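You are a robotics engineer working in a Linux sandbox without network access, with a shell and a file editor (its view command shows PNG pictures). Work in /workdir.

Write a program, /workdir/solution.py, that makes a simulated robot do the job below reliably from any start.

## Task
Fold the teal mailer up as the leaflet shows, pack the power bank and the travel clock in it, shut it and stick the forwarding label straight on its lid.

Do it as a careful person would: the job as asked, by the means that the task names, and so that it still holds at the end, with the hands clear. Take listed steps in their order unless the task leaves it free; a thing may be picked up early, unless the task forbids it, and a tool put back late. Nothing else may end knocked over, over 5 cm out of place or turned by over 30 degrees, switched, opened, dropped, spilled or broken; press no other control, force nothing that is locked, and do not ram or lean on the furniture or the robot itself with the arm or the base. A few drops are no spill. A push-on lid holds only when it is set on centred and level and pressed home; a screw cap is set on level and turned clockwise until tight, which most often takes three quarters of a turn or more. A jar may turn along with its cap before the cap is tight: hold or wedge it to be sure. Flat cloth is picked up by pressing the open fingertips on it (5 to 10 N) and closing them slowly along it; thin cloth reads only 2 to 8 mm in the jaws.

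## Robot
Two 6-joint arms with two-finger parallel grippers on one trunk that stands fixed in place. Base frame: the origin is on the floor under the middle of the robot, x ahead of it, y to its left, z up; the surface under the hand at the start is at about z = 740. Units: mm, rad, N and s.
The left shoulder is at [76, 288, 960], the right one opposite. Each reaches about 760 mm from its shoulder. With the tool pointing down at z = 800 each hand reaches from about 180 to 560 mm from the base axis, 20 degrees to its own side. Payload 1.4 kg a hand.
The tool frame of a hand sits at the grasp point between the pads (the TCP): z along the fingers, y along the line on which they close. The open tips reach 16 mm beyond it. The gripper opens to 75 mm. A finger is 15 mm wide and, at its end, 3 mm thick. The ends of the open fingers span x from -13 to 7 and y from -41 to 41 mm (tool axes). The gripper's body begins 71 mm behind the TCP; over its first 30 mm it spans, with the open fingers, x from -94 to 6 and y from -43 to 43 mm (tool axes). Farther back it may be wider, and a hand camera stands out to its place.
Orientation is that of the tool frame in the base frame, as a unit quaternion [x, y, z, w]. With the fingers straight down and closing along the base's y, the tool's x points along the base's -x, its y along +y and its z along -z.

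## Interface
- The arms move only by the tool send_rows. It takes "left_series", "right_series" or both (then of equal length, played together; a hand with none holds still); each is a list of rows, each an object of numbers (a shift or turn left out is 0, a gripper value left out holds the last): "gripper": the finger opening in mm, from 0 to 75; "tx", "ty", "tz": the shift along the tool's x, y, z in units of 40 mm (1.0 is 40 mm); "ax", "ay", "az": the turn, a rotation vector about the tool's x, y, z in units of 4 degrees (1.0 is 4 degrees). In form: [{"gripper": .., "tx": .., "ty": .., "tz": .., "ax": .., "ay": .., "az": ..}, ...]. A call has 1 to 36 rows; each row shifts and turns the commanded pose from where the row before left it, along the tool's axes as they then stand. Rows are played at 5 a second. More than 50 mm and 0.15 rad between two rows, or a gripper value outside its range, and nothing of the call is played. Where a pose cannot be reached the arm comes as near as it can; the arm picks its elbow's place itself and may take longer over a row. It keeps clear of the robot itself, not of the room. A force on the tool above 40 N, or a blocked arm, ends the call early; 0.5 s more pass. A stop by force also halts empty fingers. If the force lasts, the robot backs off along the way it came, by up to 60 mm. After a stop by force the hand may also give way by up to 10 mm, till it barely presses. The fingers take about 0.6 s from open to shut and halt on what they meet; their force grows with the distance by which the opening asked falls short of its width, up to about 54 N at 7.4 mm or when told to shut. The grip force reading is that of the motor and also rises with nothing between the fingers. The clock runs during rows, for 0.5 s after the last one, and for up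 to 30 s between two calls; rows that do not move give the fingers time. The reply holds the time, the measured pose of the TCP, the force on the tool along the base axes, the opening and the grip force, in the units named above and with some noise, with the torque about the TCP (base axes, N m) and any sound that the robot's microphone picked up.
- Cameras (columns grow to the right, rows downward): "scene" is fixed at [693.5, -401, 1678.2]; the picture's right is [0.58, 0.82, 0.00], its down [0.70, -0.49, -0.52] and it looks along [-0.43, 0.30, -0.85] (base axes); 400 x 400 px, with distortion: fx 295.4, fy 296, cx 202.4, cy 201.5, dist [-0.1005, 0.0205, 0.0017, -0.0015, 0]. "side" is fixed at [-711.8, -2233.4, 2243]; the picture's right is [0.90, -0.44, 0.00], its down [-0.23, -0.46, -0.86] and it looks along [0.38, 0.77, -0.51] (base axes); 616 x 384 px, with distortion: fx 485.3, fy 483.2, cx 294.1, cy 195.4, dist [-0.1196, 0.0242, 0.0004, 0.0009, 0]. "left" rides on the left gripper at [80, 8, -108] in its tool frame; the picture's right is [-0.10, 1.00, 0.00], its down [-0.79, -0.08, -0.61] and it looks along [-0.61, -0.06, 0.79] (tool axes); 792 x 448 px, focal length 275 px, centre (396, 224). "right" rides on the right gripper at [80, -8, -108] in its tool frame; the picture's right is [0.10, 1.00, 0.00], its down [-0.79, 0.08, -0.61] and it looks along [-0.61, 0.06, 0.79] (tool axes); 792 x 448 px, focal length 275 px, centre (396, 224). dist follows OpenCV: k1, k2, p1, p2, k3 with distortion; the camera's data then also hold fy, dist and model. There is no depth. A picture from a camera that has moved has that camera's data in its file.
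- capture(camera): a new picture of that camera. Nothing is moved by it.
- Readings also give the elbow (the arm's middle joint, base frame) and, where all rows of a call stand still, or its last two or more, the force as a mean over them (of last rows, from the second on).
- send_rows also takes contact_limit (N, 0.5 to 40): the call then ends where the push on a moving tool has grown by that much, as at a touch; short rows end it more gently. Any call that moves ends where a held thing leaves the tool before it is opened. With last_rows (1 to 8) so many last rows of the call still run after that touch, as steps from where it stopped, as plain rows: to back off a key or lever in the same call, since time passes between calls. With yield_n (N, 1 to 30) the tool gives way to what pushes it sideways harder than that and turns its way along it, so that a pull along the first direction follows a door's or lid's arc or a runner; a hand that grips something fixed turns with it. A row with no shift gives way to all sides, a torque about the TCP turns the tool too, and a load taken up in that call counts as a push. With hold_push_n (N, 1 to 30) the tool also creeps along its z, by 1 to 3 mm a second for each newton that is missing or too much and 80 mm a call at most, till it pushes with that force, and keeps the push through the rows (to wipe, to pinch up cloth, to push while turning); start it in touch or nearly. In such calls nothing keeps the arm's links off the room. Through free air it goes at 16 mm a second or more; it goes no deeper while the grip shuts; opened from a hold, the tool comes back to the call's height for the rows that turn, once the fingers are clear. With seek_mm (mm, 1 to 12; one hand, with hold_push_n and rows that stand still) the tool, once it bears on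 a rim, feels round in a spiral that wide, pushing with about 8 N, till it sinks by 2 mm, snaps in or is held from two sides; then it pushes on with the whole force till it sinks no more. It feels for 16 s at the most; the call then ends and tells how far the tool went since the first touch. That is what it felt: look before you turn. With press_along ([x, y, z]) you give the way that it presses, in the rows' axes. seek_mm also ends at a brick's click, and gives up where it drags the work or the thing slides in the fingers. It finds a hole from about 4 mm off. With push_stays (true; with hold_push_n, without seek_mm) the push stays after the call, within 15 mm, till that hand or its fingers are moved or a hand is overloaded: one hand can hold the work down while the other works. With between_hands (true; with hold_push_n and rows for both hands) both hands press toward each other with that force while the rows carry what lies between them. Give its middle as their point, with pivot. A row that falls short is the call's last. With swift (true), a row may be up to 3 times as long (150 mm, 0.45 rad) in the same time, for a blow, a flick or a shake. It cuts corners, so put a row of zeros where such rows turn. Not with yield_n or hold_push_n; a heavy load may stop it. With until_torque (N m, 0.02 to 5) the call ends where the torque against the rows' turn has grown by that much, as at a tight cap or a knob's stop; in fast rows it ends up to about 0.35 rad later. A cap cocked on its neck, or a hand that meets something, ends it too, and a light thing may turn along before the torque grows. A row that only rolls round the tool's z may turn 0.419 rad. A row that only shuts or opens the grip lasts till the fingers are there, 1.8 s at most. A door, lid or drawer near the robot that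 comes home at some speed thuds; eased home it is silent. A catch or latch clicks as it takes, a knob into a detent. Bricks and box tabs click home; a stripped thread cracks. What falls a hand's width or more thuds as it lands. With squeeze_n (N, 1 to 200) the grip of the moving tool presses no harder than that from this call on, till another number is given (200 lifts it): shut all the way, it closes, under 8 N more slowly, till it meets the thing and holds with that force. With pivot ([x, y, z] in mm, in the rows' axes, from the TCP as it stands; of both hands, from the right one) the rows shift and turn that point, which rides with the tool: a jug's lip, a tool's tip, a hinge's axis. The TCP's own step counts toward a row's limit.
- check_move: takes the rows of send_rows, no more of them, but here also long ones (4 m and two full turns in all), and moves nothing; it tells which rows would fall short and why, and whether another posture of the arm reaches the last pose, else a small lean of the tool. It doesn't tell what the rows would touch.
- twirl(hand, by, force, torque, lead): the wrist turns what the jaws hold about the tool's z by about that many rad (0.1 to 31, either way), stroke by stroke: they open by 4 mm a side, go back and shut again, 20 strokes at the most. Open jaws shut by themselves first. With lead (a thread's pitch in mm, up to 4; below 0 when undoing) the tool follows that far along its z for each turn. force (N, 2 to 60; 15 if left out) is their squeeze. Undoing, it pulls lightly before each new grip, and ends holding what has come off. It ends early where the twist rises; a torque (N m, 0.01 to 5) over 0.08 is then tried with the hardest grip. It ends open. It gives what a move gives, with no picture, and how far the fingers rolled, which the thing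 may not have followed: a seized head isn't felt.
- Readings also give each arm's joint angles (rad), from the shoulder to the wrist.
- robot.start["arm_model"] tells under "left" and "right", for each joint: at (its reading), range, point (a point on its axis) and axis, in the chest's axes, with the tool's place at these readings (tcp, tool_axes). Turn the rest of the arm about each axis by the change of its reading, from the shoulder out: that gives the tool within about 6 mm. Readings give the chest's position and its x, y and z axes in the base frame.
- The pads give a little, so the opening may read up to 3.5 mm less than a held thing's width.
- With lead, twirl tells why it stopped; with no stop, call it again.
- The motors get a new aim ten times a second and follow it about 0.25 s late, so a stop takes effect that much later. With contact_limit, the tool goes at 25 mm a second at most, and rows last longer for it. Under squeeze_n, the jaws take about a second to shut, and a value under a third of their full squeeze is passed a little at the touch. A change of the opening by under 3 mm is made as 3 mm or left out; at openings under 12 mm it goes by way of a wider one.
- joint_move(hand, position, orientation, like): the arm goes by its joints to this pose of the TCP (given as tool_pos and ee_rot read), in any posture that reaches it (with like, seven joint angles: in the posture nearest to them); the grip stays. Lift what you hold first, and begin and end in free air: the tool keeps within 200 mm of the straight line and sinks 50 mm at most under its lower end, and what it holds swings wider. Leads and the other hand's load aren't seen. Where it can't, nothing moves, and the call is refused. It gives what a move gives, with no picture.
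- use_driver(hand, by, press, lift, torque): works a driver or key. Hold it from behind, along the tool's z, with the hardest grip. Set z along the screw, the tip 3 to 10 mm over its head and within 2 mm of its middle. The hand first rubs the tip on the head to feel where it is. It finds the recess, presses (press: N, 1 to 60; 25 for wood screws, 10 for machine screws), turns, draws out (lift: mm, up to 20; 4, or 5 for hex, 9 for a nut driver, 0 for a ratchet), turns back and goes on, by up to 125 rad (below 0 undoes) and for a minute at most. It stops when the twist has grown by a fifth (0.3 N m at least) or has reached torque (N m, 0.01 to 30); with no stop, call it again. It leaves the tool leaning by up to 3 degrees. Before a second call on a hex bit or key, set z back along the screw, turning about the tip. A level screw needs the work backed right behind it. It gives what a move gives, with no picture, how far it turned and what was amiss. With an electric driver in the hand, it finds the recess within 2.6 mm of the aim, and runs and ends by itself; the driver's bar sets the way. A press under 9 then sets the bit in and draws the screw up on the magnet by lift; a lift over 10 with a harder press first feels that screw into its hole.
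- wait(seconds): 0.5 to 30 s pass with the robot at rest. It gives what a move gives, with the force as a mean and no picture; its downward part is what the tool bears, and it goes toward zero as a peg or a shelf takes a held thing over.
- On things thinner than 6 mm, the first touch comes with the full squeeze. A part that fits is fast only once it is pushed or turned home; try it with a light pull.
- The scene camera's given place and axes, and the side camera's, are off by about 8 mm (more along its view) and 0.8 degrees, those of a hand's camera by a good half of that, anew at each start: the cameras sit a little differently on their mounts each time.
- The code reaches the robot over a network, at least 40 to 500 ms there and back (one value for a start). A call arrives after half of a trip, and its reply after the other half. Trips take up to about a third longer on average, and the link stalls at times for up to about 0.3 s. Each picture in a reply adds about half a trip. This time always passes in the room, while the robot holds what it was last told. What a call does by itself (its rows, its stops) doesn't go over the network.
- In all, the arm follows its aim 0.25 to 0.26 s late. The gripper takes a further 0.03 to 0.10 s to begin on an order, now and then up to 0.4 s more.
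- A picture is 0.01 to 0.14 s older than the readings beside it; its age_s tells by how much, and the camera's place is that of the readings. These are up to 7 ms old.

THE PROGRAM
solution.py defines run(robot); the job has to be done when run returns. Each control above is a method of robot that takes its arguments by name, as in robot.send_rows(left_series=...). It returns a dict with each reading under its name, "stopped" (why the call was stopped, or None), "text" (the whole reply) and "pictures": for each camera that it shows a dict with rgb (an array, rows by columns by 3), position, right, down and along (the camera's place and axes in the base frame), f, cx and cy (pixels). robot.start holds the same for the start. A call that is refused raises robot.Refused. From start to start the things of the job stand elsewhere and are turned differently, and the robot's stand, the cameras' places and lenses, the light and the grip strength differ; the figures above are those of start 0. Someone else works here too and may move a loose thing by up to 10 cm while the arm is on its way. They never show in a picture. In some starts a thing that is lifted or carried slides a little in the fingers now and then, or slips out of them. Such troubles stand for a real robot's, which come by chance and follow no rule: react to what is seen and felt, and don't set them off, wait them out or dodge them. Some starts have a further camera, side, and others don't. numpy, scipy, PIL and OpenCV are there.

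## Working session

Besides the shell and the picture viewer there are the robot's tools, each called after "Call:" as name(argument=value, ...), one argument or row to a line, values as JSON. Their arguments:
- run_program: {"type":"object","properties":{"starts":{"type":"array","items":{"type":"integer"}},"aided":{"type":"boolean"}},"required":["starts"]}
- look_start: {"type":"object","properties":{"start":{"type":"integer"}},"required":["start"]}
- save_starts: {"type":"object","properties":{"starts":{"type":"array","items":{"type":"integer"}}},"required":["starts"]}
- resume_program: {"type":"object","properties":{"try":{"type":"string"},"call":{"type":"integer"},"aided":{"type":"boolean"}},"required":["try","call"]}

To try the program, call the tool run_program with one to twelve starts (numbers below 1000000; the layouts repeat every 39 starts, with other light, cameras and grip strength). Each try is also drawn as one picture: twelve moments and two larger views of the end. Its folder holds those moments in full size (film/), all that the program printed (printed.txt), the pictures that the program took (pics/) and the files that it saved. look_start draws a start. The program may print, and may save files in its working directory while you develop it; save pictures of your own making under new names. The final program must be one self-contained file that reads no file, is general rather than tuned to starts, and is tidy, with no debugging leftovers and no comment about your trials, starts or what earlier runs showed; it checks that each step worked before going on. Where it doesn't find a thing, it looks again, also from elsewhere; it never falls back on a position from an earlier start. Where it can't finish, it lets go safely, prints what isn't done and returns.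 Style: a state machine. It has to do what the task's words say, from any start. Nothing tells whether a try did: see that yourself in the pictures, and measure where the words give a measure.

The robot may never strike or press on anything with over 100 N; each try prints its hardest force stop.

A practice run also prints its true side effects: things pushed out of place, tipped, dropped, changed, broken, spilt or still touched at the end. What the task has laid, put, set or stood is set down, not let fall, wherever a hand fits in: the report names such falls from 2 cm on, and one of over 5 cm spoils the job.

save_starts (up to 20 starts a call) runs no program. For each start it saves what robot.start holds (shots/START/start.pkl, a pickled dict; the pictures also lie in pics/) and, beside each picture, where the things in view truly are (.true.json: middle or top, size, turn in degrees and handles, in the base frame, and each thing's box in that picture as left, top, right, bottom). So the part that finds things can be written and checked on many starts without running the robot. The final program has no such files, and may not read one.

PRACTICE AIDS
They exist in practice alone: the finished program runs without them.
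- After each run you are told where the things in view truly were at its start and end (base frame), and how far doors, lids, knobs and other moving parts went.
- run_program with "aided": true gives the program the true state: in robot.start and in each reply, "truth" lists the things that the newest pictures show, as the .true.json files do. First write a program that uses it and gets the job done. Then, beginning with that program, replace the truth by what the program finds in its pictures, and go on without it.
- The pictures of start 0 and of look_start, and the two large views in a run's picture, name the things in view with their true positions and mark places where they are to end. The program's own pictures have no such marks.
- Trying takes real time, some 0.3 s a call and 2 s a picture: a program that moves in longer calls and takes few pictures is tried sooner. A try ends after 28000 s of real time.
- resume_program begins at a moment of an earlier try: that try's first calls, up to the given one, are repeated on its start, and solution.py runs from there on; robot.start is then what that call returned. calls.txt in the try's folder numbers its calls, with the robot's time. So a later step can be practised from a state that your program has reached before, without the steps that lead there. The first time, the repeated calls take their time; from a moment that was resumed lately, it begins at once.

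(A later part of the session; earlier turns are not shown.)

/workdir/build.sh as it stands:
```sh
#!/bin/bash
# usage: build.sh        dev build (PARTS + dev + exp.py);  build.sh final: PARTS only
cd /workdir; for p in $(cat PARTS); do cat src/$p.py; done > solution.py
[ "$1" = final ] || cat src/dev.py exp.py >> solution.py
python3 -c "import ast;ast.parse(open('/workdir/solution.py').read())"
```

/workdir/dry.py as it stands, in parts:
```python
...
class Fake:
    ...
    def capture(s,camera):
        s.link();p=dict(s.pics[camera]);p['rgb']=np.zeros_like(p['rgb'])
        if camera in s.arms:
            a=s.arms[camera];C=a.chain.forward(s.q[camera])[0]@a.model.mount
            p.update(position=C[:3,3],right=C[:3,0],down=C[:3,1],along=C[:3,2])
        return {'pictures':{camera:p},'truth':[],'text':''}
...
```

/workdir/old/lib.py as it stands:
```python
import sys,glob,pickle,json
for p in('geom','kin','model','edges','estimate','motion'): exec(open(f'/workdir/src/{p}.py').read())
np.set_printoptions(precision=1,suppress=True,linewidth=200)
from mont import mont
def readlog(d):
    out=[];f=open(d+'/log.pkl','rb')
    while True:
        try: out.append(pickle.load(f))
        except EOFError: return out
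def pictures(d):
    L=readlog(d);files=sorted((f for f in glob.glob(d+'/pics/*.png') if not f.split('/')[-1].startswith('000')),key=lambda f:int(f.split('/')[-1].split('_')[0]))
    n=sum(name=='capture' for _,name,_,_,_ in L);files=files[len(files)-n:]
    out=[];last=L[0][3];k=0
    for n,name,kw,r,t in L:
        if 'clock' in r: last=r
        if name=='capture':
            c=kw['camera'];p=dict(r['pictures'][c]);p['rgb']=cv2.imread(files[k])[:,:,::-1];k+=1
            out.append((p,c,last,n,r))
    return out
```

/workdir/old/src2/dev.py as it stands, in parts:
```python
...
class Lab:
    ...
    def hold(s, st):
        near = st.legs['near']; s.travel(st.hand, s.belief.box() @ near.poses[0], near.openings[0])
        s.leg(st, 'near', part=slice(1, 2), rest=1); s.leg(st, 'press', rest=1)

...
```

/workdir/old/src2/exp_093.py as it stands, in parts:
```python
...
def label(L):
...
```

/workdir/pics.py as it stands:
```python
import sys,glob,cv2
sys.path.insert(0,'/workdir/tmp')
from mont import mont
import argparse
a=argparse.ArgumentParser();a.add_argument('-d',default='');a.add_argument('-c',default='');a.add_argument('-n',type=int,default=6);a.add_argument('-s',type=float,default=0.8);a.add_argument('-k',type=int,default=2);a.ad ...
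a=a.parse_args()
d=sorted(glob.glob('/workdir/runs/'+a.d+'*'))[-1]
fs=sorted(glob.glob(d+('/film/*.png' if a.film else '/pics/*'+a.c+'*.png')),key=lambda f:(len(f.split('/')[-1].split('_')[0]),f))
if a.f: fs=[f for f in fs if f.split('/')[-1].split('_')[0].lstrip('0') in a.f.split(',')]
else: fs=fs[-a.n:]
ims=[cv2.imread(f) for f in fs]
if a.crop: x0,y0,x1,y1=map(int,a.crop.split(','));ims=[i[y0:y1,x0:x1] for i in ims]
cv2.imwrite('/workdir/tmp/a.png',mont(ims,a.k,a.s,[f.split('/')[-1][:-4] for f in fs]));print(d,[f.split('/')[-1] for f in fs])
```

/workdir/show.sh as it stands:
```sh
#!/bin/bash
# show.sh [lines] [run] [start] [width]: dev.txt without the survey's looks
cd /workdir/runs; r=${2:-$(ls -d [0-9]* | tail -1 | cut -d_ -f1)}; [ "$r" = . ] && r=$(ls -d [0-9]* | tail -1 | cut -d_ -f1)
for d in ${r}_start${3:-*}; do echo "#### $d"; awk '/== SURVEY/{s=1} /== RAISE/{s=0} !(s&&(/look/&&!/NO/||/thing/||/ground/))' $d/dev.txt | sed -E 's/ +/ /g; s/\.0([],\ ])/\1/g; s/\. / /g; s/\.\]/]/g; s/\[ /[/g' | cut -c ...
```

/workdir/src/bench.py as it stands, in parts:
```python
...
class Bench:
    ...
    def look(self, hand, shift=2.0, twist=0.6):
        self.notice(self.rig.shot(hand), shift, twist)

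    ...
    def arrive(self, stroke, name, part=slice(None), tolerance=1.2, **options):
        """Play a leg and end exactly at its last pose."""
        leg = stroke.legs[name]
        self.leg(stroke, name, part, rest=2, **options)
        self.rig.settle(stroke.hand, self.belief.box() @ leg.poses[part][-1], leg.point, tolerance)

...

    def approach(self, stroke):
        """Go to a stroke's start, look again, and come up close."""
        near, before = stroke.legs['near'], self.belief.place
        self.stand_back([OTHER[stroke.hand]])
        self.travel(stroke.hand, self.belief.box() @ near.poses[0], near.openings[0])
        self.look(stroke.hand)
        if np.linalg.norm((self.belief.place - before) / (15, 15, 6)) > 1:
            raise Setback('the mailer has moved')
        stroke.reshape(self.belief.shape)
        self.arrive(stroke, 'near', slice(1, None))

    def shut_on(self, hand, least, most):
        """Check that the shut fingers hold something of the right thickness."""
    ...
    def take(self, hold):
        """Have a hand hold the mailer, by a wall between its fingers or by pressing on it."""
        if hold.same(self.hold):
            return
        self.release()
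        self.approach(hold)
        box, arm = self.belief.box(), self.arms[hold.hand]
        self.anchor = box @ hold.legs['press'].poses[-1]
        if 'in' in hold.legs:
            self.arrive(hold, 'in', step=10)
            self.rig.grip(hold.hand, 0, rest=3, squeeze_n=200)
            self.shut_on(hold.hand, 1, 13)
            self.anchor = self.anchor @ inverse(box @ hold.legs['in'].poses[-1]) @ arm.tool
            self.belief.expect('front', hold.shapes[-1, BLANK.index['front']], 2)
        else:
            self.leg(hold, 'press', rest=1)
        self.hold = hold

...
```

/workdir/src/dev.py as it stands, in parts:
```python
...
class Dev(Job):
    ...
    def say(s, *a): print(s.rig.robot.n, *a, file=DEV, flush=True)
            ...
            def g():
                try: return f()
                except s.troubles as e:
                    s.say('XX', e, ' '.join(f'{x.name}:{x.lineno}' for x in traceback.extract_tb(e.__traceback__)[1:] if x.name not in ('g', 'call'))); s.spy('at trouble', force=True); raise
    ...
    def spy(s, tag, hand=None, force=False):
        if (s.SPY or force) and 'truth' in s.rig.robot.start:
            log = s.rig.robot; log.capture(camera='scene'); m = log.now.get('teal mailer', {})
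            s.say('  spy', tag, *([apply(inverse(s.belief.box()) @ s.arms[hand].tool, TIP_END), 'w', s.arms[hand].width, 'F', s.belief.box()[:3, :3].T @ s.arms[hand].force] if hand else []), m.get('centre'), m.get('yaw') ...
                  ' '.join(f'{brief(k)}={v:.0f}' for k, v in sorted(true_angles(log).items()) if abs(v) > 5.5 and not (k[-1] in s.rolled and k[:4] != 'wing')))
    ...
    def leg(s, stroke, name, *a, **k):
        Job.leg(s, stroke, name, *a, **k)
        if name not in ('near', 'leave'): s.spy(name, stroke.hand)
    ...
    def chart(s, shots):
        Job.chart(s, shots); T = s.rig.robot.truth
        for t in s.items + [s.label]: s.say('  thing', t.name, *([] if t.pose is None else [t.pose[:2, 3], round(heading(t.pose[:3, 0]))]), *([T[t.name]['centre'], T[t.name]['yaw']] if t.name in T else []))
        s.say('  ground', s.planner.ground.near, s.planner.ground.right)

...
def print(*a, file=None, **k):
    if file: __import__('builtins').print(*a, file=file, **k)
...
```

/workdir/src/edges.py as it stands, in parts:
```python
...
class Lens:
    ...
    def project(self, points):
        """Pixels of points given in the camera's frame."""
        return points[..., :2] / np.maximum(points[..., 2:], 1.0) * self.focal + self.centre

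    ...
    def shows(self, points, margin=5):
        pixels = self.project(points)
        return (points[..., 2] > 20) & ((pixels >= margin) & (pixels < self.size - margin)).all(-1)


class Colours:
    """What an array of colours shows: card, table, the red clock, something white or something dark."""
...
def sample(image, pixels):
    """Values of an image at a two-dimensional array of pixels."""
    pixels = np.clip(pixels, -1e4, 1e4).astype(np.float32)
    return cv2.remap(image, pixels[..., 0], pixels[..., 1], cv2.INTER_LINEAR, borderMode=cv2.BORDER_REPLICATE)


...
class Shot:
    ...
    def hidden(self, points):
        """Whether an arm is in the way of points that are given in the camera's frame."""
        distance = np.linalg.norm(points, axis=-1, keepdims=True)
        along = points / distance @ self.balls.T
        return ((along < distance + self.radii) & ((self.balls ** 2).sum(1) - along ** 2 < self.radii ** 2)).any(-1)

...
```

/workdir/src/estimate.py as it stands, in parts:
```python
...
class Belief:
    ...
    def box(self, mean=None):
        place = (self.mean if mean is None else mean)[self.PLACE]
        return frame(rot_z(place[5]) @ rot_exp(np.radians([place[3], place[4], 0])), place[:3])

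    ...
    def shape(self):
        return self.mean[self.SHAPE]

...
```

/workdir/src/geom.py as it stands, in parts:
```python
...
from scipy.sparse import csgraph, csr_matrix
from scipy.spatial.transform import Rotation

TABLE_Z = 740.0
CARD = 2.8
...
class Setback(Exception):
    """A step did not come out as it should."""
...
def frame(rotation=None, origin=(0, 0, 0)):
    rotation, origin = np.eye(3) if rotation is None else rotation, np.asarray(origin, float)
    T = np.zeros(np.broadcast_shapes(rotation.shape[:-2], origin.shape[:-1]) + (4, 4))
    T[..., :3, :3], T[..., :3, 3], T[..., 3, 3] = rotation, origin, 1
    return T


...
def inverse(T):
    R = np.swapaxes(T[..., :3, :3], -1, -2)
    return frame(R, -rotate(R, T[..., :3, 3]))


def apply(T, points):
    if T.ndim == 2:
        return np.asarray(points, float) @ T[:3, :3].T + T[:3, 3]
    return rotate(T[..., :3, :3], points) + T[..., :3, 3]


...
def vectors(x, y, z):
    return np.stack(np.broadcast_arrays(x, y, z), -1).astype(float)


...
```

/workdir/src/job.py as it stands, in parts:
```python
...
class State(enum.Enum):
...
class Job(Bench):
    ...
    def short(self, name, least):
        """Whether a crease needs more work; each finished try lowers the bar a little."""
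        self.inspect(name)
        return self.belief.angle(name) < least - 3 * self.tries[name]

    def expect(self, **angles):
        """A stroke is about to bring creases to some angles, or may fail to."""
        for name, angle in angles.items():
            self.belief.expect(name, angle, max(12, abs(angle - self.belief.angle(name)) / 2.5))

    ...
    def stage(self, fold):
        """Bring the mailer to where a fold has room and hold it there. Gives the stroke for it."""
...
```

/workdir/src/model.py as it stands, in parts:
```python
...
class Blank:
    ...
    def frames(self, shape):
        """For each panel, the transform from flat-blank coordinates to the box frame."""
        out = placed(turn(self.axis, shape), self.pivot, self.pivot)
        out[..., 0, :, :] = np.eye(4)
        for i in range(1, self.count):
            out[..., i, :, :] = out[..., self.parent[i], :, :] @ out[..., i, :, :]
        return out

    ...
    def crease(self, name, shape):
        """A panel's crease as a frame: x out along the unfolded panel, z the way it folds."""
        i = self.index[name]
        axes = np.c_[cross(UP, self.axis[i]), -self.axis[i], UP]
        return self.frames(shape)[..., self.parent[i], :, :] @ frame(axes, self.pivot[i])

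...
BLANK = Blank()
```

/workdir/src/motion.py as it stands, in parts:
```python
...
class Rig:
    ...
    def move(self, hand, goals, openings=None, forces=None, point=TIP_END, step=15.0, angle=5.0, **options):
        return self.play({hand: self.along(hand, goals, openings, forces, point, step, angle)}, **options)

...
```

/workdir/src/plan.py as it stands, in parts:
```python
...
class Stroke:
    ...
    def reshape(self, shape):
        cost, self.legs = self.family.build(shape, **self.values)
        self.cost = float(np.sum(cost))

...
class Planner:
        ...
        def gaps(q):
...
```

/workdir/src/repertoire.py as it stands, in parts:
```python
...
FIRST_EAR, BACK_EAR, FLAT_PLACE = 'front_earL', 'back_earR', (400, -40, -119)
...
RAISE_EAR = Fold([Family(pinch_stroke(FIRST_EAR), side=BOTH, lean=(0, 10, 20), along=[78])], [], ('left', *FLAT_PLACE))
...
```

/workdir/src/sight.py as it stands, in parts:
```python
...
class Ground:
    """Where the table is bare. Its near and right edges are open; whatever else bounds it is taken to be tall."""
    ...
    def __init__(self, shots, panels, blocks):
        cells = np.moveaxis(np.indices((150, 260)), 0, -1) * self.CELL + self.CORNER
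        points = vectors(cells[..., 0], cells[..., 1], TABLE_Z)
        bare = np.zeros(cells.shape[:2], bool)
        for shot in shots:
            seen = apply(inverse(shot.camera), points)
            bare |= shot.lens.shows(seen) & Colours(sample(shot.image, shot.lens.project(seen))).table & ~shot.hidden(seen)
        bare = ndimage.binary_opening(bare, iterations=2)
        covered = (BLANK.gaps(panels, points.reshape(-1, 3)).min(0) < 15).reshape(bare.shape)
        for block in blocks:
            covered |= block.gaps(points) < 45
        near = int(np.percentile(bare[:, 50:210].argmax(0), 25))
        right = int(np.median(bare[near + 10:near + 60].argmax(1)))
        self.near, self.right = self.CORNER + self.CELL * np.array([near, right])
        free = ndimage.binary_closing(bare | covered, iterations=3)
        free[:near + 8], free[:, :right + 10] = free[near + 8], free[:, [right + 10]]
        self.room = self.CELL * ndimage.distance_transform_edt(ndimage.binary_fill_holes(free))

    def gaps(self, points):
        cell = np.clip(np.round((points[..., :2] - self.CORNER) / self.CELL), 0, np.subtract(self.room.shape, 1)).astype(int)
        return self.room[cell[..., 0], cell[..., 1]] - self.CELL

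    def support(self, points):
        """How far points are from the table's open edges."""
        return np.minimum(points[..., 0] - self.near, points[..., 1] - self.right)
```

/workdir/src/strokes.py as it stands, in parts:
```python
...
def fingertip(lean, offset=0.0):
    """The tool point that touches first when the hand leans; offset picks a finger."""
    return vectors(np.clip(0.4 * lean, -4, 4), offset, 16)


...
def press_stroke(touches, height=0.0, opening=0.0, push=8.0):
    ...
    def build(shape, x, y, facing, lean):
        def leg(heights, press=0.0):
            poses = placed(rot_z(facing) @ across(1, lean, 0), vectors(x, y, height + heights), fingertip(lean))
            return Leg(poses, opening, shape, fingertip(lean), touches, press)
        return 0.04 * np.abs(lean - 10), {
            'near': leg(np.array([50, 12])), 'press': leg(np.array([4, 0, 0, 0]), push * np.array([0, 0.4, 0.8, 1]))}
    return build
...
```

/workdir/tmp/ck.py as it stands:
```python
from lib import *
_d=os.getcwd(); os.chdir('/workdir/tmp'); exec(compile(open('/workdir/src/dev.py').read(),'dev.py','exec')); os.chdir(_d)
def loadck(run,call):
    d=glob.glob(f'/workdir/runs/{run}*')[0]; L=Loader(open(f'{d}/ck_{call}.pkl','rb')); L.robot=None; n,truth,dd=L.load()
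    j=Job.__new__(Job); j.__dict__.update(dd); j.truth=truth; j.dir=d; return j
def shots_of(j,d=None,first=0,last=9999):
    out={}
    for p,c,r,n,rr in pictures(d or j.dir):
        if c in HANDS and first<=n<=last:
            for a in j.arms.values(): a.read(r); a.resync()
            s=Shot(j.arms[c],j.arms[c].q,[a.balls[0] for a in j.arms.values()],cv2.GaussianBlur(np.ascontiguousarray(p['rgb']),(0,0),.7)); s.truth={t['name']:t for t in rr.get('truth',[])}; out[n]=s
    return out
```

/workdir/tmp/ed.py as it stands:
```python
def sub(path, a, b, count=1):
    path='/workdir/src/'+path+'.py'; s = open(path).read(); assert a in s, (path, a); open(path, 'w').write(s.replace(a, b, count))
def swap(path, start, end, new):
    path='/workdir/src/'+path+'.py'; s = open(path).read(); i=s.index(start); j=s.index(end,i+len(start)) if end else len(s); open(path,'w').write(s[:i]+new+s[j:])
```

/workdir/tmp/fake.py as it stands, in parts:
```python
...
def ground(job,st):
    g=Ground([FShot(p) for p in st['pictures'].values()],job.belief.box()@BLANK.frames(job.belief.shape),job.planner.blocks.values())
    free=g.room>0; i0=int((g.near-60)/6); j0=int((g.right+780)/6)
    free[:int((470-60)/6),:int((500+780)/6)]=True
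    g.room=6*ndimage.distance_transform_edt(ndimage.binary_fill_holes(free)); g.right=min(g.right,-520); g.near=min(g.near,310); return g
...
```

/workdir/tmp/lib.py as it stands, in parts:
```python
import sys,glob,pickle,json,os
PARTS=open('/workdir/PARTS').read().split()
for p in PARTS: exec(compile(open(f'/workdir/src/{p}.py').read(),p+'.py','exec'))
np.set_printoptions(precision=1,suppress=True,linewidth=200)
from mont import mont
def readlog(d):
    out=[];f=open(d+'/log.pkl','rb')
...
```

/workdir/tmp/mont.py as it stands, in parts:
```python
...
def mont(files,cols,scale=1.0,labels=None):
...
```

```bash
cd /workdir/tmp && cat > e1.py <<'EOF'
from ed import *
sub('geom','from scipy.spatial.transform import Rotation\n','from scipy.spatial.transform import Rotation\nfrom scipy.stats import siegelslopes\n')
swap('sight','        bare = ndimage.binary_opening(bare','    def gaps(self, points):\n        cell','''        labels = ndimage.label(ndimage.binary_opening(bare, iterations=2))[0]
        sizes = np.bincount(labels.ravel())
        bare = (labels > 0) & (sizes[labels] > 400)
        covered = (BLANK.gaps(panels, points.reshape(-1, 3)).min(0) < 15).reshape(bare.shape)
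        for block in blocks:
            covered |= block.gaps(points) < 45
        self.near = self.edge(cells[:, 58:202], bare[:, 58:202], covered[:, 58:202])
        self.right = self.edge(*(np.swapaxes(part[55:105], 0, 1) for part in (cells[..., ::-1], bare, covered)))
        free = ndimage.binary_closing(bare | covered, iterations=3) | (self.support(points) < 40) & (points[..., 1] < 500)
        self.room = self.CELL * ndimage.distance_transform_edt(ndimage.binary_fill_holes(free))

    @staticmethod
    def edge(cells, bare, covered):
        """Slope and intercept of the line at which the bare cells begin, from the columns in which nothing covers it."""
        first, columns = bare.argmax(0), np.arange(bare.shape[1])
        plain = bare.any(0) & ~covered[np.maximum(first - 3, 0), columns]
        if plain.sum() < 8:
            raise Setback('the edges of the table were not found')
        slope, intercept = siegelslopes(*cells[first, columns][plain].T)
        return slope, intercept

''')
swap('sight','        return np.minimum(points[..., 0] - self.near',None,'''        x, y = points[..., 0], points[..., 1]
        return np.minimum(x - np.polyval(self.near, y), y - np.polyval(self.right, x))
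''')
sub('strokes',"'near': leg(np.array([50, 12])), 'press': leg(np.array([4, 0, 0, 0]), push * np.array([0, 0.4, 0.8, 1]))}",
 "'near': leg(np.array([50, 10])),\n            'press': leg(np.array([4, 1, -1, -1, 0, 0, 0, 0]), push * np.array([0, 0, 0, 0.15, 0.3, 0.55, 0.8, 1]))}")
sub('dev',"s.say('  ground', s.planner.ground.near, s.planner.ground.right)","s.say('  ground', np.polyval(s.planner.ground.near, [-400, 400]), np.polyval(s.planner.ground.right, [400, 650]))")
EOF
python3 e1.py; cat > d2.py <<'EOF'
from ck import *
ims=[]
for a in sys.argv[1:]:
    run,call=a.split(':'); j=loadck(run,call)
    S=shots_of(j,last=9); g=Ground(list(S.values()),j.belief.box()@BLANK.frames(j.belief.shape),j.planner.blocks.values()); print(np.polyval(g.near,[-400,400]),np.polyval(g.right,[400,650]),j.belief.place)
    cells=np.moveaxis(np.indices((300,520)),0,-1)*3.+g.CORNER; P=vectors(cells[...,0],cells[...,1],TABLE_Z)
    im=np.zeros((300,520,3),np.uint8); got=np.zeros((300,520),bool)
    for s in S.values():
        seen=apply(inverse(s.camera),P); ok=s.lens.shows(seen)&~s.hidden(seen); c=sample(s.image,s.lens.project(seen)); t=Colours(c).table
        put=ok&(t|~got); im[put]=c[put]; got|=ok&t
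    free=cv2.resize((g.room>0).astype(np.uint8),None,fx=2,fy=2,interpolation=0); im=im[...,::-1].copy()
    cv2.drawContours(im,cv2.findContours(free,cv2.RETR_LIST,1)[0],-1,(255,0,255),1)
    cv2.drawContours(im,cv2.findContours((g.support(P)>0).astype(np.uint8),cv2.RETR_LIST,1)[0],-1,(0,255,0),1); ims.append(im[::-1,::-1].copy())
cv2.imwrite('a.png',mont(ims,2,1.1,sys.argv[1:]))
EOF
ls ../runs | tail -8; ls ../runs/099_start6 ../runs/099_start0 | grep ck; python3 d2.py 099_start6:33 099_start24:33 097:47 096:34
```

```text
094_start0
094_start8
095_start0
096_start0
097_start3
098_start3
099_start24
099_start6
ck_0.pkl
ck_33.pkl
ck_34.pklls: cannot access '../runs/099_start0': No such file or directory
```

View /workdir/tmp/a.png

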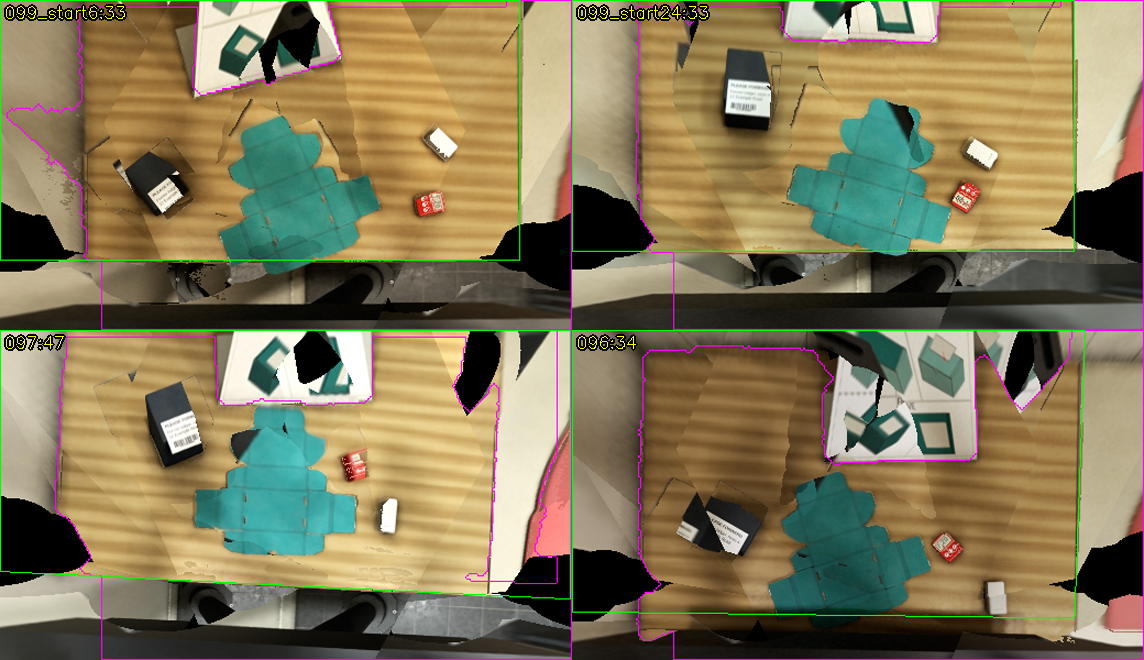

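```bash
cd /workdir/tmp && cat > e1.py <<'EOF'
from ed import *
sub('sight','''        sizes = np.bincount(labels.ravel())
        bare = (labels > 0) & (sizes[labels] > 400)
''','''        bare = (labels > 0) & (np.bincount(labels[30:110, 55:205].ravel(), minlength=labels.max() + 1)[labels] > 100)
''')
sub('bench','''    def approach(self, stroke):''','''    def approach(self, stroke, tolerance=1.2):''')
sub('bench',"self.arrive(stroke, 'near', slice(1, None))\n\n    def shut_on","self.arrive(stroke, 'near', slice(1, None), tolerance)\n\n    def shut_on")
sub('bench',"self.approach(hold)","self.approach(hold, 2 if 'in' in hold.legs else 3)")
EOF
python3 e1.py; python3 d2.py 099_start6:33 099_start24:33 097:47 096:34; cd ..; cat > exp.py <<'EOF'
STOP=['FOLD_EARS']; Dev.SPY=True
def raise_ear(self):
    if not self.short(FIRST_EAR, 19):
        return State.RAISE_FRONT
    stroke = self.stage(RAISE_EAR)
    self.approach(stroke)
    arm, box, roll = self.arms[stroke.hand], self.belief.box(), stroke.legs['roll']
    K = box @ BLANK.crease(FIRST_EAR, self.belief.shape); side, lean = stroke.values['side'][0], stroke.values['lean'][0]
    def tips(): self.say('   tips', *[apply(inverse(K) @ arm.tool, fingertip(lean, s * side * arm.width / 2)) for s in (-1, 1)])
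    self.expect(**{FIRST_EAR: 20})
    self.leg(stroke, 'press', rest=2); tips()
    self.leg(stroke, 'shut', openings=30, rest=3, squeeze_n=8); tips()
    for pose, opening, force in zip(roll.poses, roll.openings, roll.forces):
        planted = box @ pose @ frame(None, stroke.values['side'] * (arm.width - opening) / 2 * Y)
        self.rig.move(stroke.hand, planted, 30, force, roll.point, rest=1); self.spy('roll', stroke.hand); tips()
    self.leg(stroke, 'open', rest=1)
    self.leg(stroke, 'leave', squeeze_n=200)
    self.look(stroke.hand, 4, 1.5)
    return State.RAISE_EAR
Dev.raise_ear = raise_ear
RESUME='/workdir/runs/099_start24/ck_33.pkl'
EOF
sed -i 's/^RESUME=.*//' exp.py; ./build.sh
```

```text
(no output)
```

Call:
run_program(
  starts=[24,6],
  aided=true,
)

```text
start 24: the program ran to its end; ended at 315 s after 153 calls; force stops 0; side effects: none; picture: runs/100_start24/film.png
truly, at the start (base frame, mm): teal mailer middle [384.0, -31.0, 741.0], turned -106.0 degrees; power bank middle [515.0, -336.0, 748.0], turned -32.0 degrees; teal mailer inside top [388.0, -32.0, 743.0], turned -106.0 degrees; travel clock middle [399.0, -296.0, 749.0], turned 58.0 degrees; forwarding label middle [595.0, 299.0, 815.0], turned -96.0 degrees; teal mailer right wall top middle [340.0, -179.0, 741.0], turned to -0.0 degrees (shut 90.0, open 0.0); teal mailer right inner wall middle [330.0, -212.0, 741.0], turned to 0.0 degrees (shut 90.0, open 0.0); teal mailer left front ear middle [332.0, 99.0, 741.0], turned to -0.0 degrees (shut 90.0, open 0.0); teal mailer right outer wall middle [350.0, -146.0, 741.0], turned to -0.0 degrees (shut 90.0, open 0.0); teal mailer front wall middle [300.0, -6.0, 741.0], turned to 0.0 degrees (shut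 90.0, open 0.0); teal mailer left outer wall middle [418.0, 84.0, 741.0], turned to -0.0 degrees (shut 90.0, open 0.0); teal mailer right back ear middle [436.0, -161.0, 741.0], turned to -0.0 degrees (shut 90.0, open 0.0); teal mailer right front ear middle [270.0, -112.0, 741.0], turned to -0.0 degrees (shut 90.0, open 0.0); teal mailer left wall top middle [428.0, 118.0, 741.0], turned to -0.0 degrees (shut 90.0, open 0.0); teal mailer left inner wall middle [437.0, 151.0, 741.0], turned to 0.0 degrees (shut 90.0, open 0.0); teal mailer left back ear middle [498.0, 50.0, 741.0], turned to 0.0 degrees (shut 90.0, open 0.0)
truly, at the end (base frame, mm): teal mailer middle [383.0, -36.0, 742.0], turned -106.0 degrees; power bank middle [511.0, -333.0, 748.0], turned -32.0 degrees; teal mailer inside top [387.0, -38.0, 743.0], turned -106.0 degrees; travel clock middle [388.0, -462.0, 749.0], turned 65.0 degrees; forwarding label middle [595.0, 299.0, 815.0], turned -96.0 degrees; teal mailer right lid wing middle [525.0, -180.0, 742.0], turned to 0.0 degrees (shut 90.0, open 0.0); teal mailer right back ear middle [437.0, -166.0, 742.0], turned to 0.0 degrees (shut 90.0, open 0.0); teal mailer right inner wall middle [333.0, -219.0, 742.0], turned to 0.0 degrees (shut 90.0, open 0.0); teal mailer right wall top middle [342.0, -186.0, 742.0], turned to -0.0 degrees (shut 90.0, open 0.0); teal mailer right outer wall middle [351.0, -152.0, 742.0], turned to 0.0 degrees (shut 90.0, open 0.0); teal mailer lid middle [551.0, -83.0, 742.0], turned to 0.0 degrees (shut 90.0, open 0.0); teal mailer tuck flap middle [631.0, -106.0, 742.0], turned to 0.0 degrees (shut 90.0, open 0.0); teal mailer back wall middle [468.0, -60.0, 742.0], turned to -0.0 degrees (shut 90.0, open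 0.0); teal mailer right front ear middle [270.0, -119.0, 742.0], turned to 0.1 degrees (shut 90.0, open 0.0); teal mailer left front ear middle [329.0, 91.0, 751.0], turned to 22.6 degrees (shut 90.0, open 0.0); teal mailer left lid wing middle [579.0, 13.0, 742.0], turned to 0.0 degrees (shut 90.0, open 0.0)
truly, parts that move: teal mailer right wall top turns from 90 (shut) to 0 (open) degrees: -0 at the start, -0 to -0 on the way, -0 at the end; teal mailer right inner wall turns from 90 (shut) to 0 (open) degrees: 0 at the start, 0 to 0 on the way, 0 at the end; teal mailer left front ear turns from 90 (shut) to 0 (open) degrees: -0 at the start, -0 to 58.9 on the way, 22.6 at the end; teal mailer right outer wall turns from 90 (shut) to 0 (open) degrees: -0 at the start, -0 to 0.1 on the way, 0 at the end; teal mailer front wall turns from 90 (shut) to 0 (open) degrees: 0 at the start, 0 to 0 on the way, 0 at the end; teal mailer left outer wall turns from 90 (shut) to 0 (open) degrees: -0 at the start, -0 to 0.4 on the way, 0 at the end; teal mailer right back ear turns from 90 (shut) to 0 (open) degrees: -0 at the start, -0 to -0 on the way, 0 at the end; teal mailer right front ear turns from 90 (shut) to 0 (open) degrees: -0 at the start, -0 to 0.1 on the way, 0.1 at the end

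start 6: the program ran to its end; ended at 369 s after 191 calls; force stops 0; side effects: none; picture: runs/100_start6/film.png
truly, at the start (base frame, mm): teal mailer middle [368.0, -40.0, 741.0], turned -69.0 degrees; power bank middle [574.0, -422.0, 748.0], turned 136.0 degrees; teal mailer inside top [372.0, -38.0, 743.0], turned -69.0 degrees; travel clock middle [410.0, -395.0, 749.0], turned -167.0 degrees; forwarding label middle [415.0, 307.0, 815.0], turned -52.0 degrees; teal mailer left front ear middle [248.0, 31.0, 741.0], turned to -0.0 degrees (shut 90.0, open 0.0); teal mailer left outer wall middle [325.0, 72.0, 741.0], turned to -0.0 degrees (shut 90.0, open 0.0); teal mailer left wall top middle [312.0, 105.0, 741.0], turned to -0.0 degrees (shut 90.0, open 0.0); teal mailer left inner wall middle [300.0, 137.0, 741.0], turned to 0.0 degrees (shut 90.0, open 0.0); teal mailer front wall middle [287.0, -71.0, 741.0], turned to 0.0 degrees (shut 90.0, open 0.0); teal mailer left back ear middle [409.0, 94.0, 741.0], turned to 0.0 degrees (shut 90.0, open 0.0); teal mailer back wall middle [451.0, -8.0, 741.0], turned to -0.0 degrees (shut 90.0, open 0.0); teal mailer left lid wing middle [495.0, 117.0, 741.0], turned to 0.0 degrees (shut 90.0, open 0.0); teal mailer right front ear middle [328.0, -174.0, 741.0], turned to -0.0 degrees (shut 90.0, open 0.0); teal mailer right outer wall middle [412.0, -151.0, 741.0], turned to -0.0 degrees (shut 90.0, open 0.0); teal mailer lid middle [531.0, 24.0, 741.0], turned to 0.0 degrees (shut 90.0, open 0.0)
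truly, at the end (base frame, mm): teal mailer middle [442.0, 24.0, 741.0], turned -120.0 degrees; power bank middle [574.0, -422.0, 748.0], turned 136.0 degrees; teal mailer inside top [445.0, 22.0, 743.0], turned -120.0 degrees; travel clock middle [410.0, -395.0, 749.0], turned -167.0 degrees; forwarding label middle [415.0, 307.0, 815.0], turned -52.0 degrees; teal mailer right inner wall middle [347.0, -140.0, 743.0], turned to 0.1 degrees (shut 90.0, open 0.0); teal mailer right back ear middle [439.0, -102.0, 771.0], turned to 2.3 degrees (shut 90.0, open 0.0); teal mailer right wall top middle [364.0, -110.0, 742.0], turned to 0.8 degrees (shut 90.0, open 0.0); teal mailer right lid wing middle [458.0, -101.0, 858.0], turned to 1.0 degrees (shut 90.0, open 0.0); teal mailer right outer wall middle [382.0, -80.0, 742.0], turned to 0.5 degrees (shut 90.0, open 0.0); teal mailer right front ear middle [330.0, -37.0, 771.0], turned to -17.1 degrees (shut 90.0, open 0.0); teal mailer back wall middle [496.0, -7.0, 773.0], turned to 79.9 degrees (shut 90.0, open 0.0); teal mailer lid middle [508.0, -15.0, 858.0], turned to 0.4 degrees (shut 90.0, open 0.0); teal mailer front wall middle [391.0, 53.0, 773.0], turned to 85.4 degrees (shut 90.0, open 0.0); teal mailer tuck flap middle [520.0, -21.0, 939.0], turned to 1.2 degrees (shut 90.0, open 0.0); label feeder middle [453.0, 336.0, 777.0], turned -52.0 degrees
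truly, parts that move: teal mailer left front ear turns from 90 (shut) to 0 (open) degrees: -0 at the start, -38.4 to 54.8 on the way, -10.8 at the end; teal mailer left outer wall turns from 90 (shut) to 0 (open) degrees: -0 at the start, -0 to 1.2 on the way, 0.2 at the end; teal mailer left wall top turns from 90 (shut) to 0 (open) degrees: -0 at the start, -0.1 to 1.3 on the way, 0.8 at the end; teal mailer left inner wall turns from 90 (shut) to 0 (open) degrees: 0 at the start, 0 to 0.7 on the way, 0.7 at the end; teal mailer front wall turns from 90 (shut) to 0 (open) degrees: 0 at the start, 0 to 151.5 on the way, 85.4 at the end; teal mailer left back ear turns from 90 (shut) to 0 (open) degrees: 0 at the start, -24.9 to 1.4 on the way, -9.5 at the end; teal mailer back wall turns from 90 (shut) to 0 (open) degrees: -0 at the start, -2.7 to 147.6 on the way, 79.9 at the end; teal mailer left lid wing turns from 90 (shut) to 0 (open) degrees: 0 at the start, 0 to 1.2 on the way, 1.1 at the end
```

```bash
cd /workdir && ./show.sh 70 . '*' 190
```

```text
#### 100_start24
63 tips [-11.6 80.3 0.5] [50.9 80.3 11.9]
65 spy roll [-96.2 -76.6 7.8] w 38.2 F [-0.8 -0.8 13.3] [384, -28, 742] -107 0 feL=8
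65 tips [-6.5 80.5 0.8] [29.3 80.3 14.2]
67 spy roll [-91.6 -76.6 9 ] w 31.4 F [-1.5 -0.6 14.5] [384, -28, 742] -107 0 feL=8
67 tips [-6.3 80.6 0.4] [20.2 80.2 17.1]
69 spy roll [-88.9 -76.9 10.9] w 31.2 F [-3.6 -1.1 13.5] [384, -28, 742] -107 0 feL=8
69 tips [-7.1 81 0.2] [15.9 80.3 21.3]
71 spy open [-114.6 -77.3 11 ] w 74.6 F [0.4 2.3 14.4] [384, -28, 742] -107 0 feL=8
73 look l 242 0.98 [401.6 -27.3 253.9] d[18 1 1] feL=10
73 == RAISE_EAR cpu 10 clock 186
73 stroke l side=1 lean=10 along=78 m=12
75 look l 257 0.93 [400.8 -27.1 253.9] d[17 1 1] feL=10
80 spy press [-104.4 -75.8 0.1] w 74.9 F [1.5 1.6 13.3] [384, -28, 742] -107 0 feL=8
80 tips [-18.1 79.8 1.1] [56.8 79.7 -1.5]
82 spy shut [-103.1 -76 -0.2] w 68.2 F [-3.7 -2 18.9] [384, -27, 742] -107 0 feL=8
82 tips [-16 80 0.7] [52.1 79.9 -1.6]
84 spy roll [-103.4 -75.9 6.6] w 61.9 F [-2.5 -1.7 18.1] [384, -28, 742] -107 0 feL=22
84 tips [-11.9 79.7 0.7] [49 79.7 12 ]
86 spy roll [-100.8 -76.9 8.5] w 41.9 F [0.5 0.5 12.7] [384, -31, 742] -106 0 
86 tips [-3.4 80.8 0.5] [35.5 80.6 16.2]
88 spy roll [-94 -77 8.1] w 28.5 F [-2.6 -0.8 13 ] [384, -30, 742] -107 0 feL=6
88 tips [-2.6 80.9 0.3] [21.4 80.5 15.7]
90 spy roll [-92.2 -77.7 10.7] w 30.4 F [-4.1 0.4 12.2] [384, -30, 742] -107 0 feL=7
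90 tips [-3.2 81.7 0.2] [18.7 81.1 21.2]
92 spy open [-117.4 -85.7 11.5] w 74.4 F [-0.5 1.9 15 ] [384, -30, 742] -107 0 
94 look l 248 0.97 [402 -28.7 254.4] d[18 2 1] feL=11
94 == RAISE_EAR cpu 10 clock 218
94 stroke l side=1 lean=10 along=78 m=11
96 look l 259 0.93 [400.1 -29 254.1] d[16 2 1] feL=11
99 spy press [-105.1 -75.2 0.1] w 74.9 F [0.8 2.8 13 ] [384, -31, 742] -107 0 feL=8
99 tips [-17.4 79.1 1.1] [57.5 79.2 -1.4]
101 spy shut [-103.5 -75.5 0.1] w 66.6 F [-4.5 -1.9 17.9] [384, -29, 742] -107 0 feL=8
101 tips [-14.8 79.4 1 ] [51.8 79.6 -1.2]
103 spy roll [-103.7 -75.3 7.2] w 62.2 F [-1.8 -0.2 16.8] [384, -30, 742] -107 0 feL=25
103 tips [-11.7 79.1 1.1] [49.3 79.2 13 ]
105 spy roll [-103.5 -75.5 10.7] w 48.3 F [-0.5 -0.3 13.9] [384, -34, 742] -106 0 feL=28
105 tips [-3.6 79.1 1.4] [41.1 79.2 19.7]
107 spy roll [-99.7 -76.1 14.8] w 48.3 F [-3.4 -1.1 14.7] [384, -34, 742] -106 0 feL=40
107 tips [-5.1 79.9 1.4] [35.2 79.6 28 ]
109 spy roll [-96.4 -76.6 17.7] w 48.2 F [-4.2 -0.7 13.2] [384, -34, 742] -106 0 feL=49
109 tips [-5.7 80.7 1.2] [29.5 79.6 34.1]
111 spy open [-116.5 -77.3 11.6] w 74.2 F [0.7 2.8 13.4] [384, -34, 742] -106 0 
113 look l 244 0.97 [401.6 -31.8 254.7] d[18 2 1] feL=19(15)
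113 == RAISE_EAR cpu 11 clock 246
113 stroke l side=1 lean=10 along=78 m=11
115 look l 257 0.93 [400.4 -32.5 254.5] d[16 2 0] feL=18
121 spy press [-102.3 -75.9 0.3] w 74.6 F [2.2 0.1 12.9] [384, -34, 742] -106 0 feL=15
121 tips [-19.9 79.8 1.4] [54.6 79.8 -1.4]
123 spy shut [-102 -76 0] w 68 F [-3.9 -3.9 19.2] [384, -32, 742] -106 0 feL=15
123 tips [-17 79.9 0.9] [51 80 -1.4]
125 spy roll [-101.5 -75.6 7.1] w 63.7 F [-1.9 -2.9 16.9] [384, -32, 742] -106 0 feL=33
125 tips [-14.6 79.4 0.9] [47.9 79.4 12.8]
127 spy roll [-99.6 -76.2 11.7] w 57.3 F [-2.6 -0.9 14.7] [384, -36, 742] -106 0 feL=38
127 tips [-11.7 80.1 0.9] [41.5 79.7 22.1]
129 spy roll [-99.9 -76.5 14.5] w 48.2 F [-3.9 -1.6 13.7] [384, -36, 742] -106 0 feL=48
129 tips [-5 80.3 1.3] [35.5 80 27.4]
131 spy roll [-95.9 -77.1 17.4] w 48 F [-4.9 -1 13.5] [384, -36, 742] -106 0 feL=59
131 tips [-6 81 0.9] [28.9 80.3 33.8]
133 spy open [-115.6 -77.1 12.1] w 74.4 F [0.6 2.8 15.1] [384, -36, 742] -106 0 feL=23
135 look l 246 0.97 [400.3 -34.7 255 ] d[17 1 1] feL=25
135 == RAISE_EAR cpu 12 clock 278
135 == RAISE_FRONT cpu 12 clock 278
138 spot power bank [537.1 -332.3] -32 [515, -336, 748] -32.0
143 spot power bank [537.7 -332.9] -32 [515, -336, 748] -32.0
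146 spy in [247.6 211 5.5] w 65.4 F [0.2 -0.4 2.1] [383, -36, 742] -106 0 feL=23
 !! 151 stopped in row 4 (right hand): the held thing left the tool; the commanded pose is now the measured one
152 XX the power bank is not in the fingers raise_front:2345 stage:2217 site:2211 pick:2487 check_load:2494
153 spy at trouble [383, -36, 742] -106 0 feL=23
153 == RECOVER cpu 13 clock 314
153 end cpu 13 clock 314
#### 100_start6
59 tips [-14 81.1 -1.9] [51.7 81.4 -4.1]
61 spy roll [-103.1 -77.2 4.3] w 64.5 F [-2.1 -1.6 18.3] [404, -32, 742] -115 0 feL=16
61 tips [-13.6 81 -1.9] [49.9 81.2 9.8]
63 spy roll [-100.7 -77.8 10.1] w 61 F [-2 -2 15] [404, -32, 742] -115 0 feL=30
63 tips [-12.5 81.8 -1.4] [44.3 81.5 21 ]
65 spy roll [-91.8 -78.5 8.8] w 38.2 F [0.9 -0.3 12 ] [404, -33, 742] -115 0 feL=12
65 tips [-9.3 82.5 -1.1] [23.6 82.1 18.3]
67 spy roll [-87.5 -78 9.1] w 30.9 F [-2.5 -1.2 12.8] [404, -32, 742] -115 0 feL=12
67 tips [-8.5 82.1 -1.4] [14.4 81.5 19.3]
69 spy open [-112.1 -78.6 9.6] w 74.1 F [0.5 3.3 14.3] [404, -32, 742] -115 0 feL=12
71 look l 264 0.97 [390.7 -31.5 -115.3] d[-13 0 -0] feL=16(12)
71 == RAISE_EAR cpu 12 clock 168
71 stroke l side=1 lean=10 along=78 m=11
73 look l 282 0.96 [391 -31.3 -115.4] d[-13 1 -0] feL=16(12)
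79 spy press [-101 -76.1 -1.6] w 74.4 F [2.1 2.9 12.5] [404, -32, 742] -115 0 feL=12
79 tips [-21.2 80.2 -0.6] [53.2 79.9 -3.1]
81 spy shut [-101.1 -76.3 -2.3] w 69.9 F [-3.6 -2.8 16 ] [404, -31, 742] -115 0 feL=12
81 tips [-18.9 80.4 -1.4] [51 80.2 -3.8]
83 spy roll [-101.2 -76.3 4.7] w 64.5 F [-0.8 -0.4 19 ] [404, -31, 742] -115 0 feL=28
83 tips [-15.5 80.3 -1.1] [48 80.1 10.1]
85 spy roll [-101.2 -76.7 8.8] w 52.9 F [-1.4 -0.7 16 ] [403, -34, 742] -115 0 feL=35
85 tips [-8.1 80.6 -1.1] [41 80.4 18.4]
87 spy roll [-99 -76.4 12.3] w 48.8 F [-3.7 -1 14.5] [403, -35, 742] -115 0 feL=45
87 tips [-6.1 80.3 -1 ] [35 79.9 25.3]
89 spy roll [-95.8 -76.4 15.6] w 48.5 F [-4.4 -1 13.4] [403, -35, 742] -115 0 feL=55
89 tips [-6.5 80.4 -0.9] [29.2 79.8 31.9]
91 spy open [-113.2 -77 10.6] w 74 F [0.3 3.7 13.9] [403, -35, 742] -115 0 feL=20
93 look l 273 0.97 [389.4 -34.4 -114.7] d[-13 1 -1] feL=23(19)
93 == RAISE_EAR cpu 12 clock 189
93 == RAISE_FRONT cpu 12 clock 189
93 take r x=80 y=0 facing=150 lean=10 m=16
96 look r 196 0.97 [391.3 -33.6 -114.6] d[-11 1 -1] feL=23(19)
99 spy press [82.1 2.7 -0.3] w 50.1 F [-0.5 1 8 ] [402, -35, 741] -114 0 feL=19
100 stroke l side=1 lean=40 along=98 slope=45 middle=0 last=0 m=14
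102 look l 242 0.88 [388.3 -34.1 -114.5] d[-14 1 -1] feL=20
108 spy in [-110.1 -97.9 17.2] w 35.6 F [-1.3 1.3 -2.5] [402, -35, 741] -114 0 feL=19
110 spy shut [-105.5 -97.4 23.4] w 2 F [1.3 -0.1 -5.7] [402, -35, 742] -115 0 feL=44
115 spy over [-118.8 -44.6 42.8] w 2.1 F [2.5 -2.4 5.8] [415, -38, 743] -114 1 f=87
117 spy back [-114.1 -67.4 43.3] w 2 F [-3.7 3.9 0.8] [400, -36, 742] -117 0 f=52 feL=24
120 look l 240 0.96 [388.3 -35.1 -116.7] d[-12 1 0] f=44 feL=19
120 == RAISE_FRONT cpu 14 clock 236
120 == FOLD_FRONT cpu 14 clock 236
120 drag [388.3 -35.1 -116.7] [400 -40 -119]
123 look l 263 0.97 [390.8 -34.6 -116.9] d[-9 1 0] f=44 feL=18
127 look l 260 0.97 [399 -39.2 -117.8] d[-8 1 -1] f=44 feL=19
128 stroke r side=1 lean=30 along=-25 m=8
130 look r 147 0.97 [398.2 -38.6 -117.9] d[-9 1 -1] f=42 feL=18
136 spy in [-29.7 -78.3 33.6] w 36 F [0.9 -0.9 2.9] [407, -40, 742] -117 0 f=43 feL=18
138 spy shut [-30.1 -82.4 26.3] w 2.6 F [-0.7 1.5 2.1] [411, -42, 742] -117 0 f=43 feL=18
140 spy over [-37.7 -10.4 29.8] w 3.1 F [-0.4 -2.8 10.1] [420, -41, 746] -119 5 f=142 feL=-8 feR=-8
142 spy iron [-29.4 -15.4 13.8] w 2.7 F [-3.7 3.5 16.2] [411, -44, 741] -118 0 f=152 feL=-38 feR=-38
144 spy back [-30.7 -56.9 40 ] w 2.6 F [-3.8 1.9 -0.3] [406, -39, 743] -117 1 f=93 feL=-11 feR=-17
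147 look r 162 0.88 [395.6 -39.1 -117.8] d[-11 -0 -1] f=87 feR=-20?(-17) feL=-20?(-11)
147 == FOLD_FRONT cpu 16 clock 294
147 == FOLD_BACK cpu 16 clock 294
147 take l side=1 lean=15 along=-40 m=9
150 look l 221 0.72 [398.2 -45.1 -116.5] d[-9 -6 1] f=84 feR=-20?(-17) feL=-11
155 spy in [-39.7 -61.9 37.9] w 30 F [1.3 -1.5 2.3] [407, -39, 742] -117 0 f=86 feL=-11 feR=-17
161 carry [395.6 -39.1 -117.8] [430 10 -123] [429.7 9 -123.1]
162 stroke r side=-1 lean=-26 along=100 slope=50 middle=0 last=-25 m=3
168 look r 242 0.93 [428.3 11.9 -123.7] d[-11 -2 0] TILT 6 f=84 feR=-20?(-17) feL=-10
174 spy in [109 101.6 9.4] w 53.6 F [6.5 -6.7 6.9] [439, 15, 766] -124 6 f=83 feL=-11
176 spy shut [100.8 98.8 25.3] w 2 F [1 -0 -2] [442, 21, 764] -123 7 beR=48 f=82 feL=-11
184 spy over [98.6 20.6 43.8] w 2.2 F [1.8 0.4 9.9] [436, 40, 748] -119 7 b=144 beL=-11 beR=-19 f=85 feR=-17
186 spy iron [109.5 20.3 28 ] w 2.9 F [-1.7 2.8 13.8] [440, 32, 749] -123 5 b=148 beL=-25 beR=-26 f=85 feR=-17
188 spy back [112.4 59 39.6] w 2 F [1.4 -1.7 3.9] [442, 24, 748] -120 3 b=92 f=85 feR=-17
191 look r 418 0.89 [432.8 19.7 -120.6] d[-9 -4 -1] f=86 b=81 feR=-18 feL=-12
191 == FOLD_BACK cpu 18 clock 369
191 == FOLD_EARS cpu 18 clock 369
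191 end cpu 18 clock 369
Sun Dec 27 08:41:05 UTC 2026
```

```bash
cd /workdir/tmp && cat rd.py | head -20; python3 rd.py 100_start24 143 153; cd ..; python3 pics.py -d 100_start24 -c right -n 3 -s .6
```

```text
from lib import *
d=glob.glob(f'/workdir/runs/{sys.argv[1]}*')[0]; a,b=map(int,sys.argv[2:4])
for n,name,kw,r,t in readlog(d):
    if a<=n<=b and name=='send_rows':
        for h in HANDS:
            if h+'_series' in kw:
                rows=kw[h+'_series']; sh=40*np.array([[x['tx'],x['ty'],x['tz']] for x in rows])
                print(n,h[0],len(rows),'sum',sh.sum(0),'pos',np.array(r[h+'_tool_pos']),'F',np.array(r[h+'_contact_force']),'w',r[h+'_grip_width'],{k:v for k,v in kw.items() if 'series' not in k})
144 r 1 sum [-1.1  5.   4.7] pos [ 512.4 -335.   785.8] F [-1.1 -0.1 -1.3] w 65.4 {}
145 r 6 sum [28.1  3.5 45.3] pos [ 512.5 -335.2  758.1] F [-0.4 -0.1  2.1] w 65.4 {}
147 r 3 sum [ 4.1 -3.1  0.5] pos [ 511.9 -336.8  753.7] F [-2.   0.7  2.4] w 65.4 {}
148 r 3 sum [-17.1  -2.  -14.3] pos [ 512.1 -334.5  753.8] F [ 3.7 -0.7 -0.8] w 65.4 {}
149 r 3 sum [ 0.  -5.2 -7.4] pos [ 512.6 -336.8  753.9] F [ 0.   1.1 -2.8] w 65.4 {}
150 r 7 sum [0. 0. 0.] pos [ 512.8 -337.   754.3] F [-0.5  0.1 -0.3] w 45.8 {'squeeze_n': 25}
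151 r 4 sum [-15.4   7.1 -24.6] pos [ 511.5 -334.2  782.2] F [ 1.6  0.6 -2.4] w 29.4 {}
152 l 1 sum [ 3.  -1.5  0.8] pos [215.3 331.3 964.1] F [ 1.7 -0.2  1.4] w 75.0 {}
152 r 1 sum [-11.6  -2.8 -12.4] pos [ 511.5 -334.1  782.4] F [ 1.1 -0.2 -2.2] w 2.2 {}
/workdir/runs/100_start24 ['052_right.png', '160_right.png', '166_right.png']
```

View /workdir/tmp/a.png

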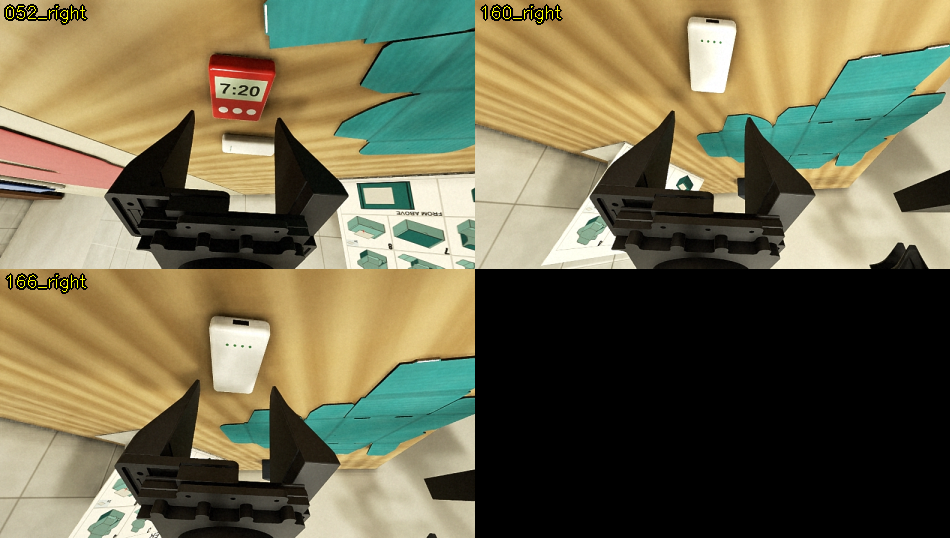

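```bash
cd /workdir && cat > exp.py <<'EOF'
RESUME='/workdir/runs/100_start24/ck_135.pkl'
def trial(job):
    r=job.rig.robot
    for c in ('right','left','scene'): x=r.capture(camera=c)
    job.say(x['right_tool_pos'], x['right_ee_rot'], x['right_grip_width'], x['right_gripper_force'], r.truth['power bank'])
EOF
./build.sh
```

```text
(no output)
```

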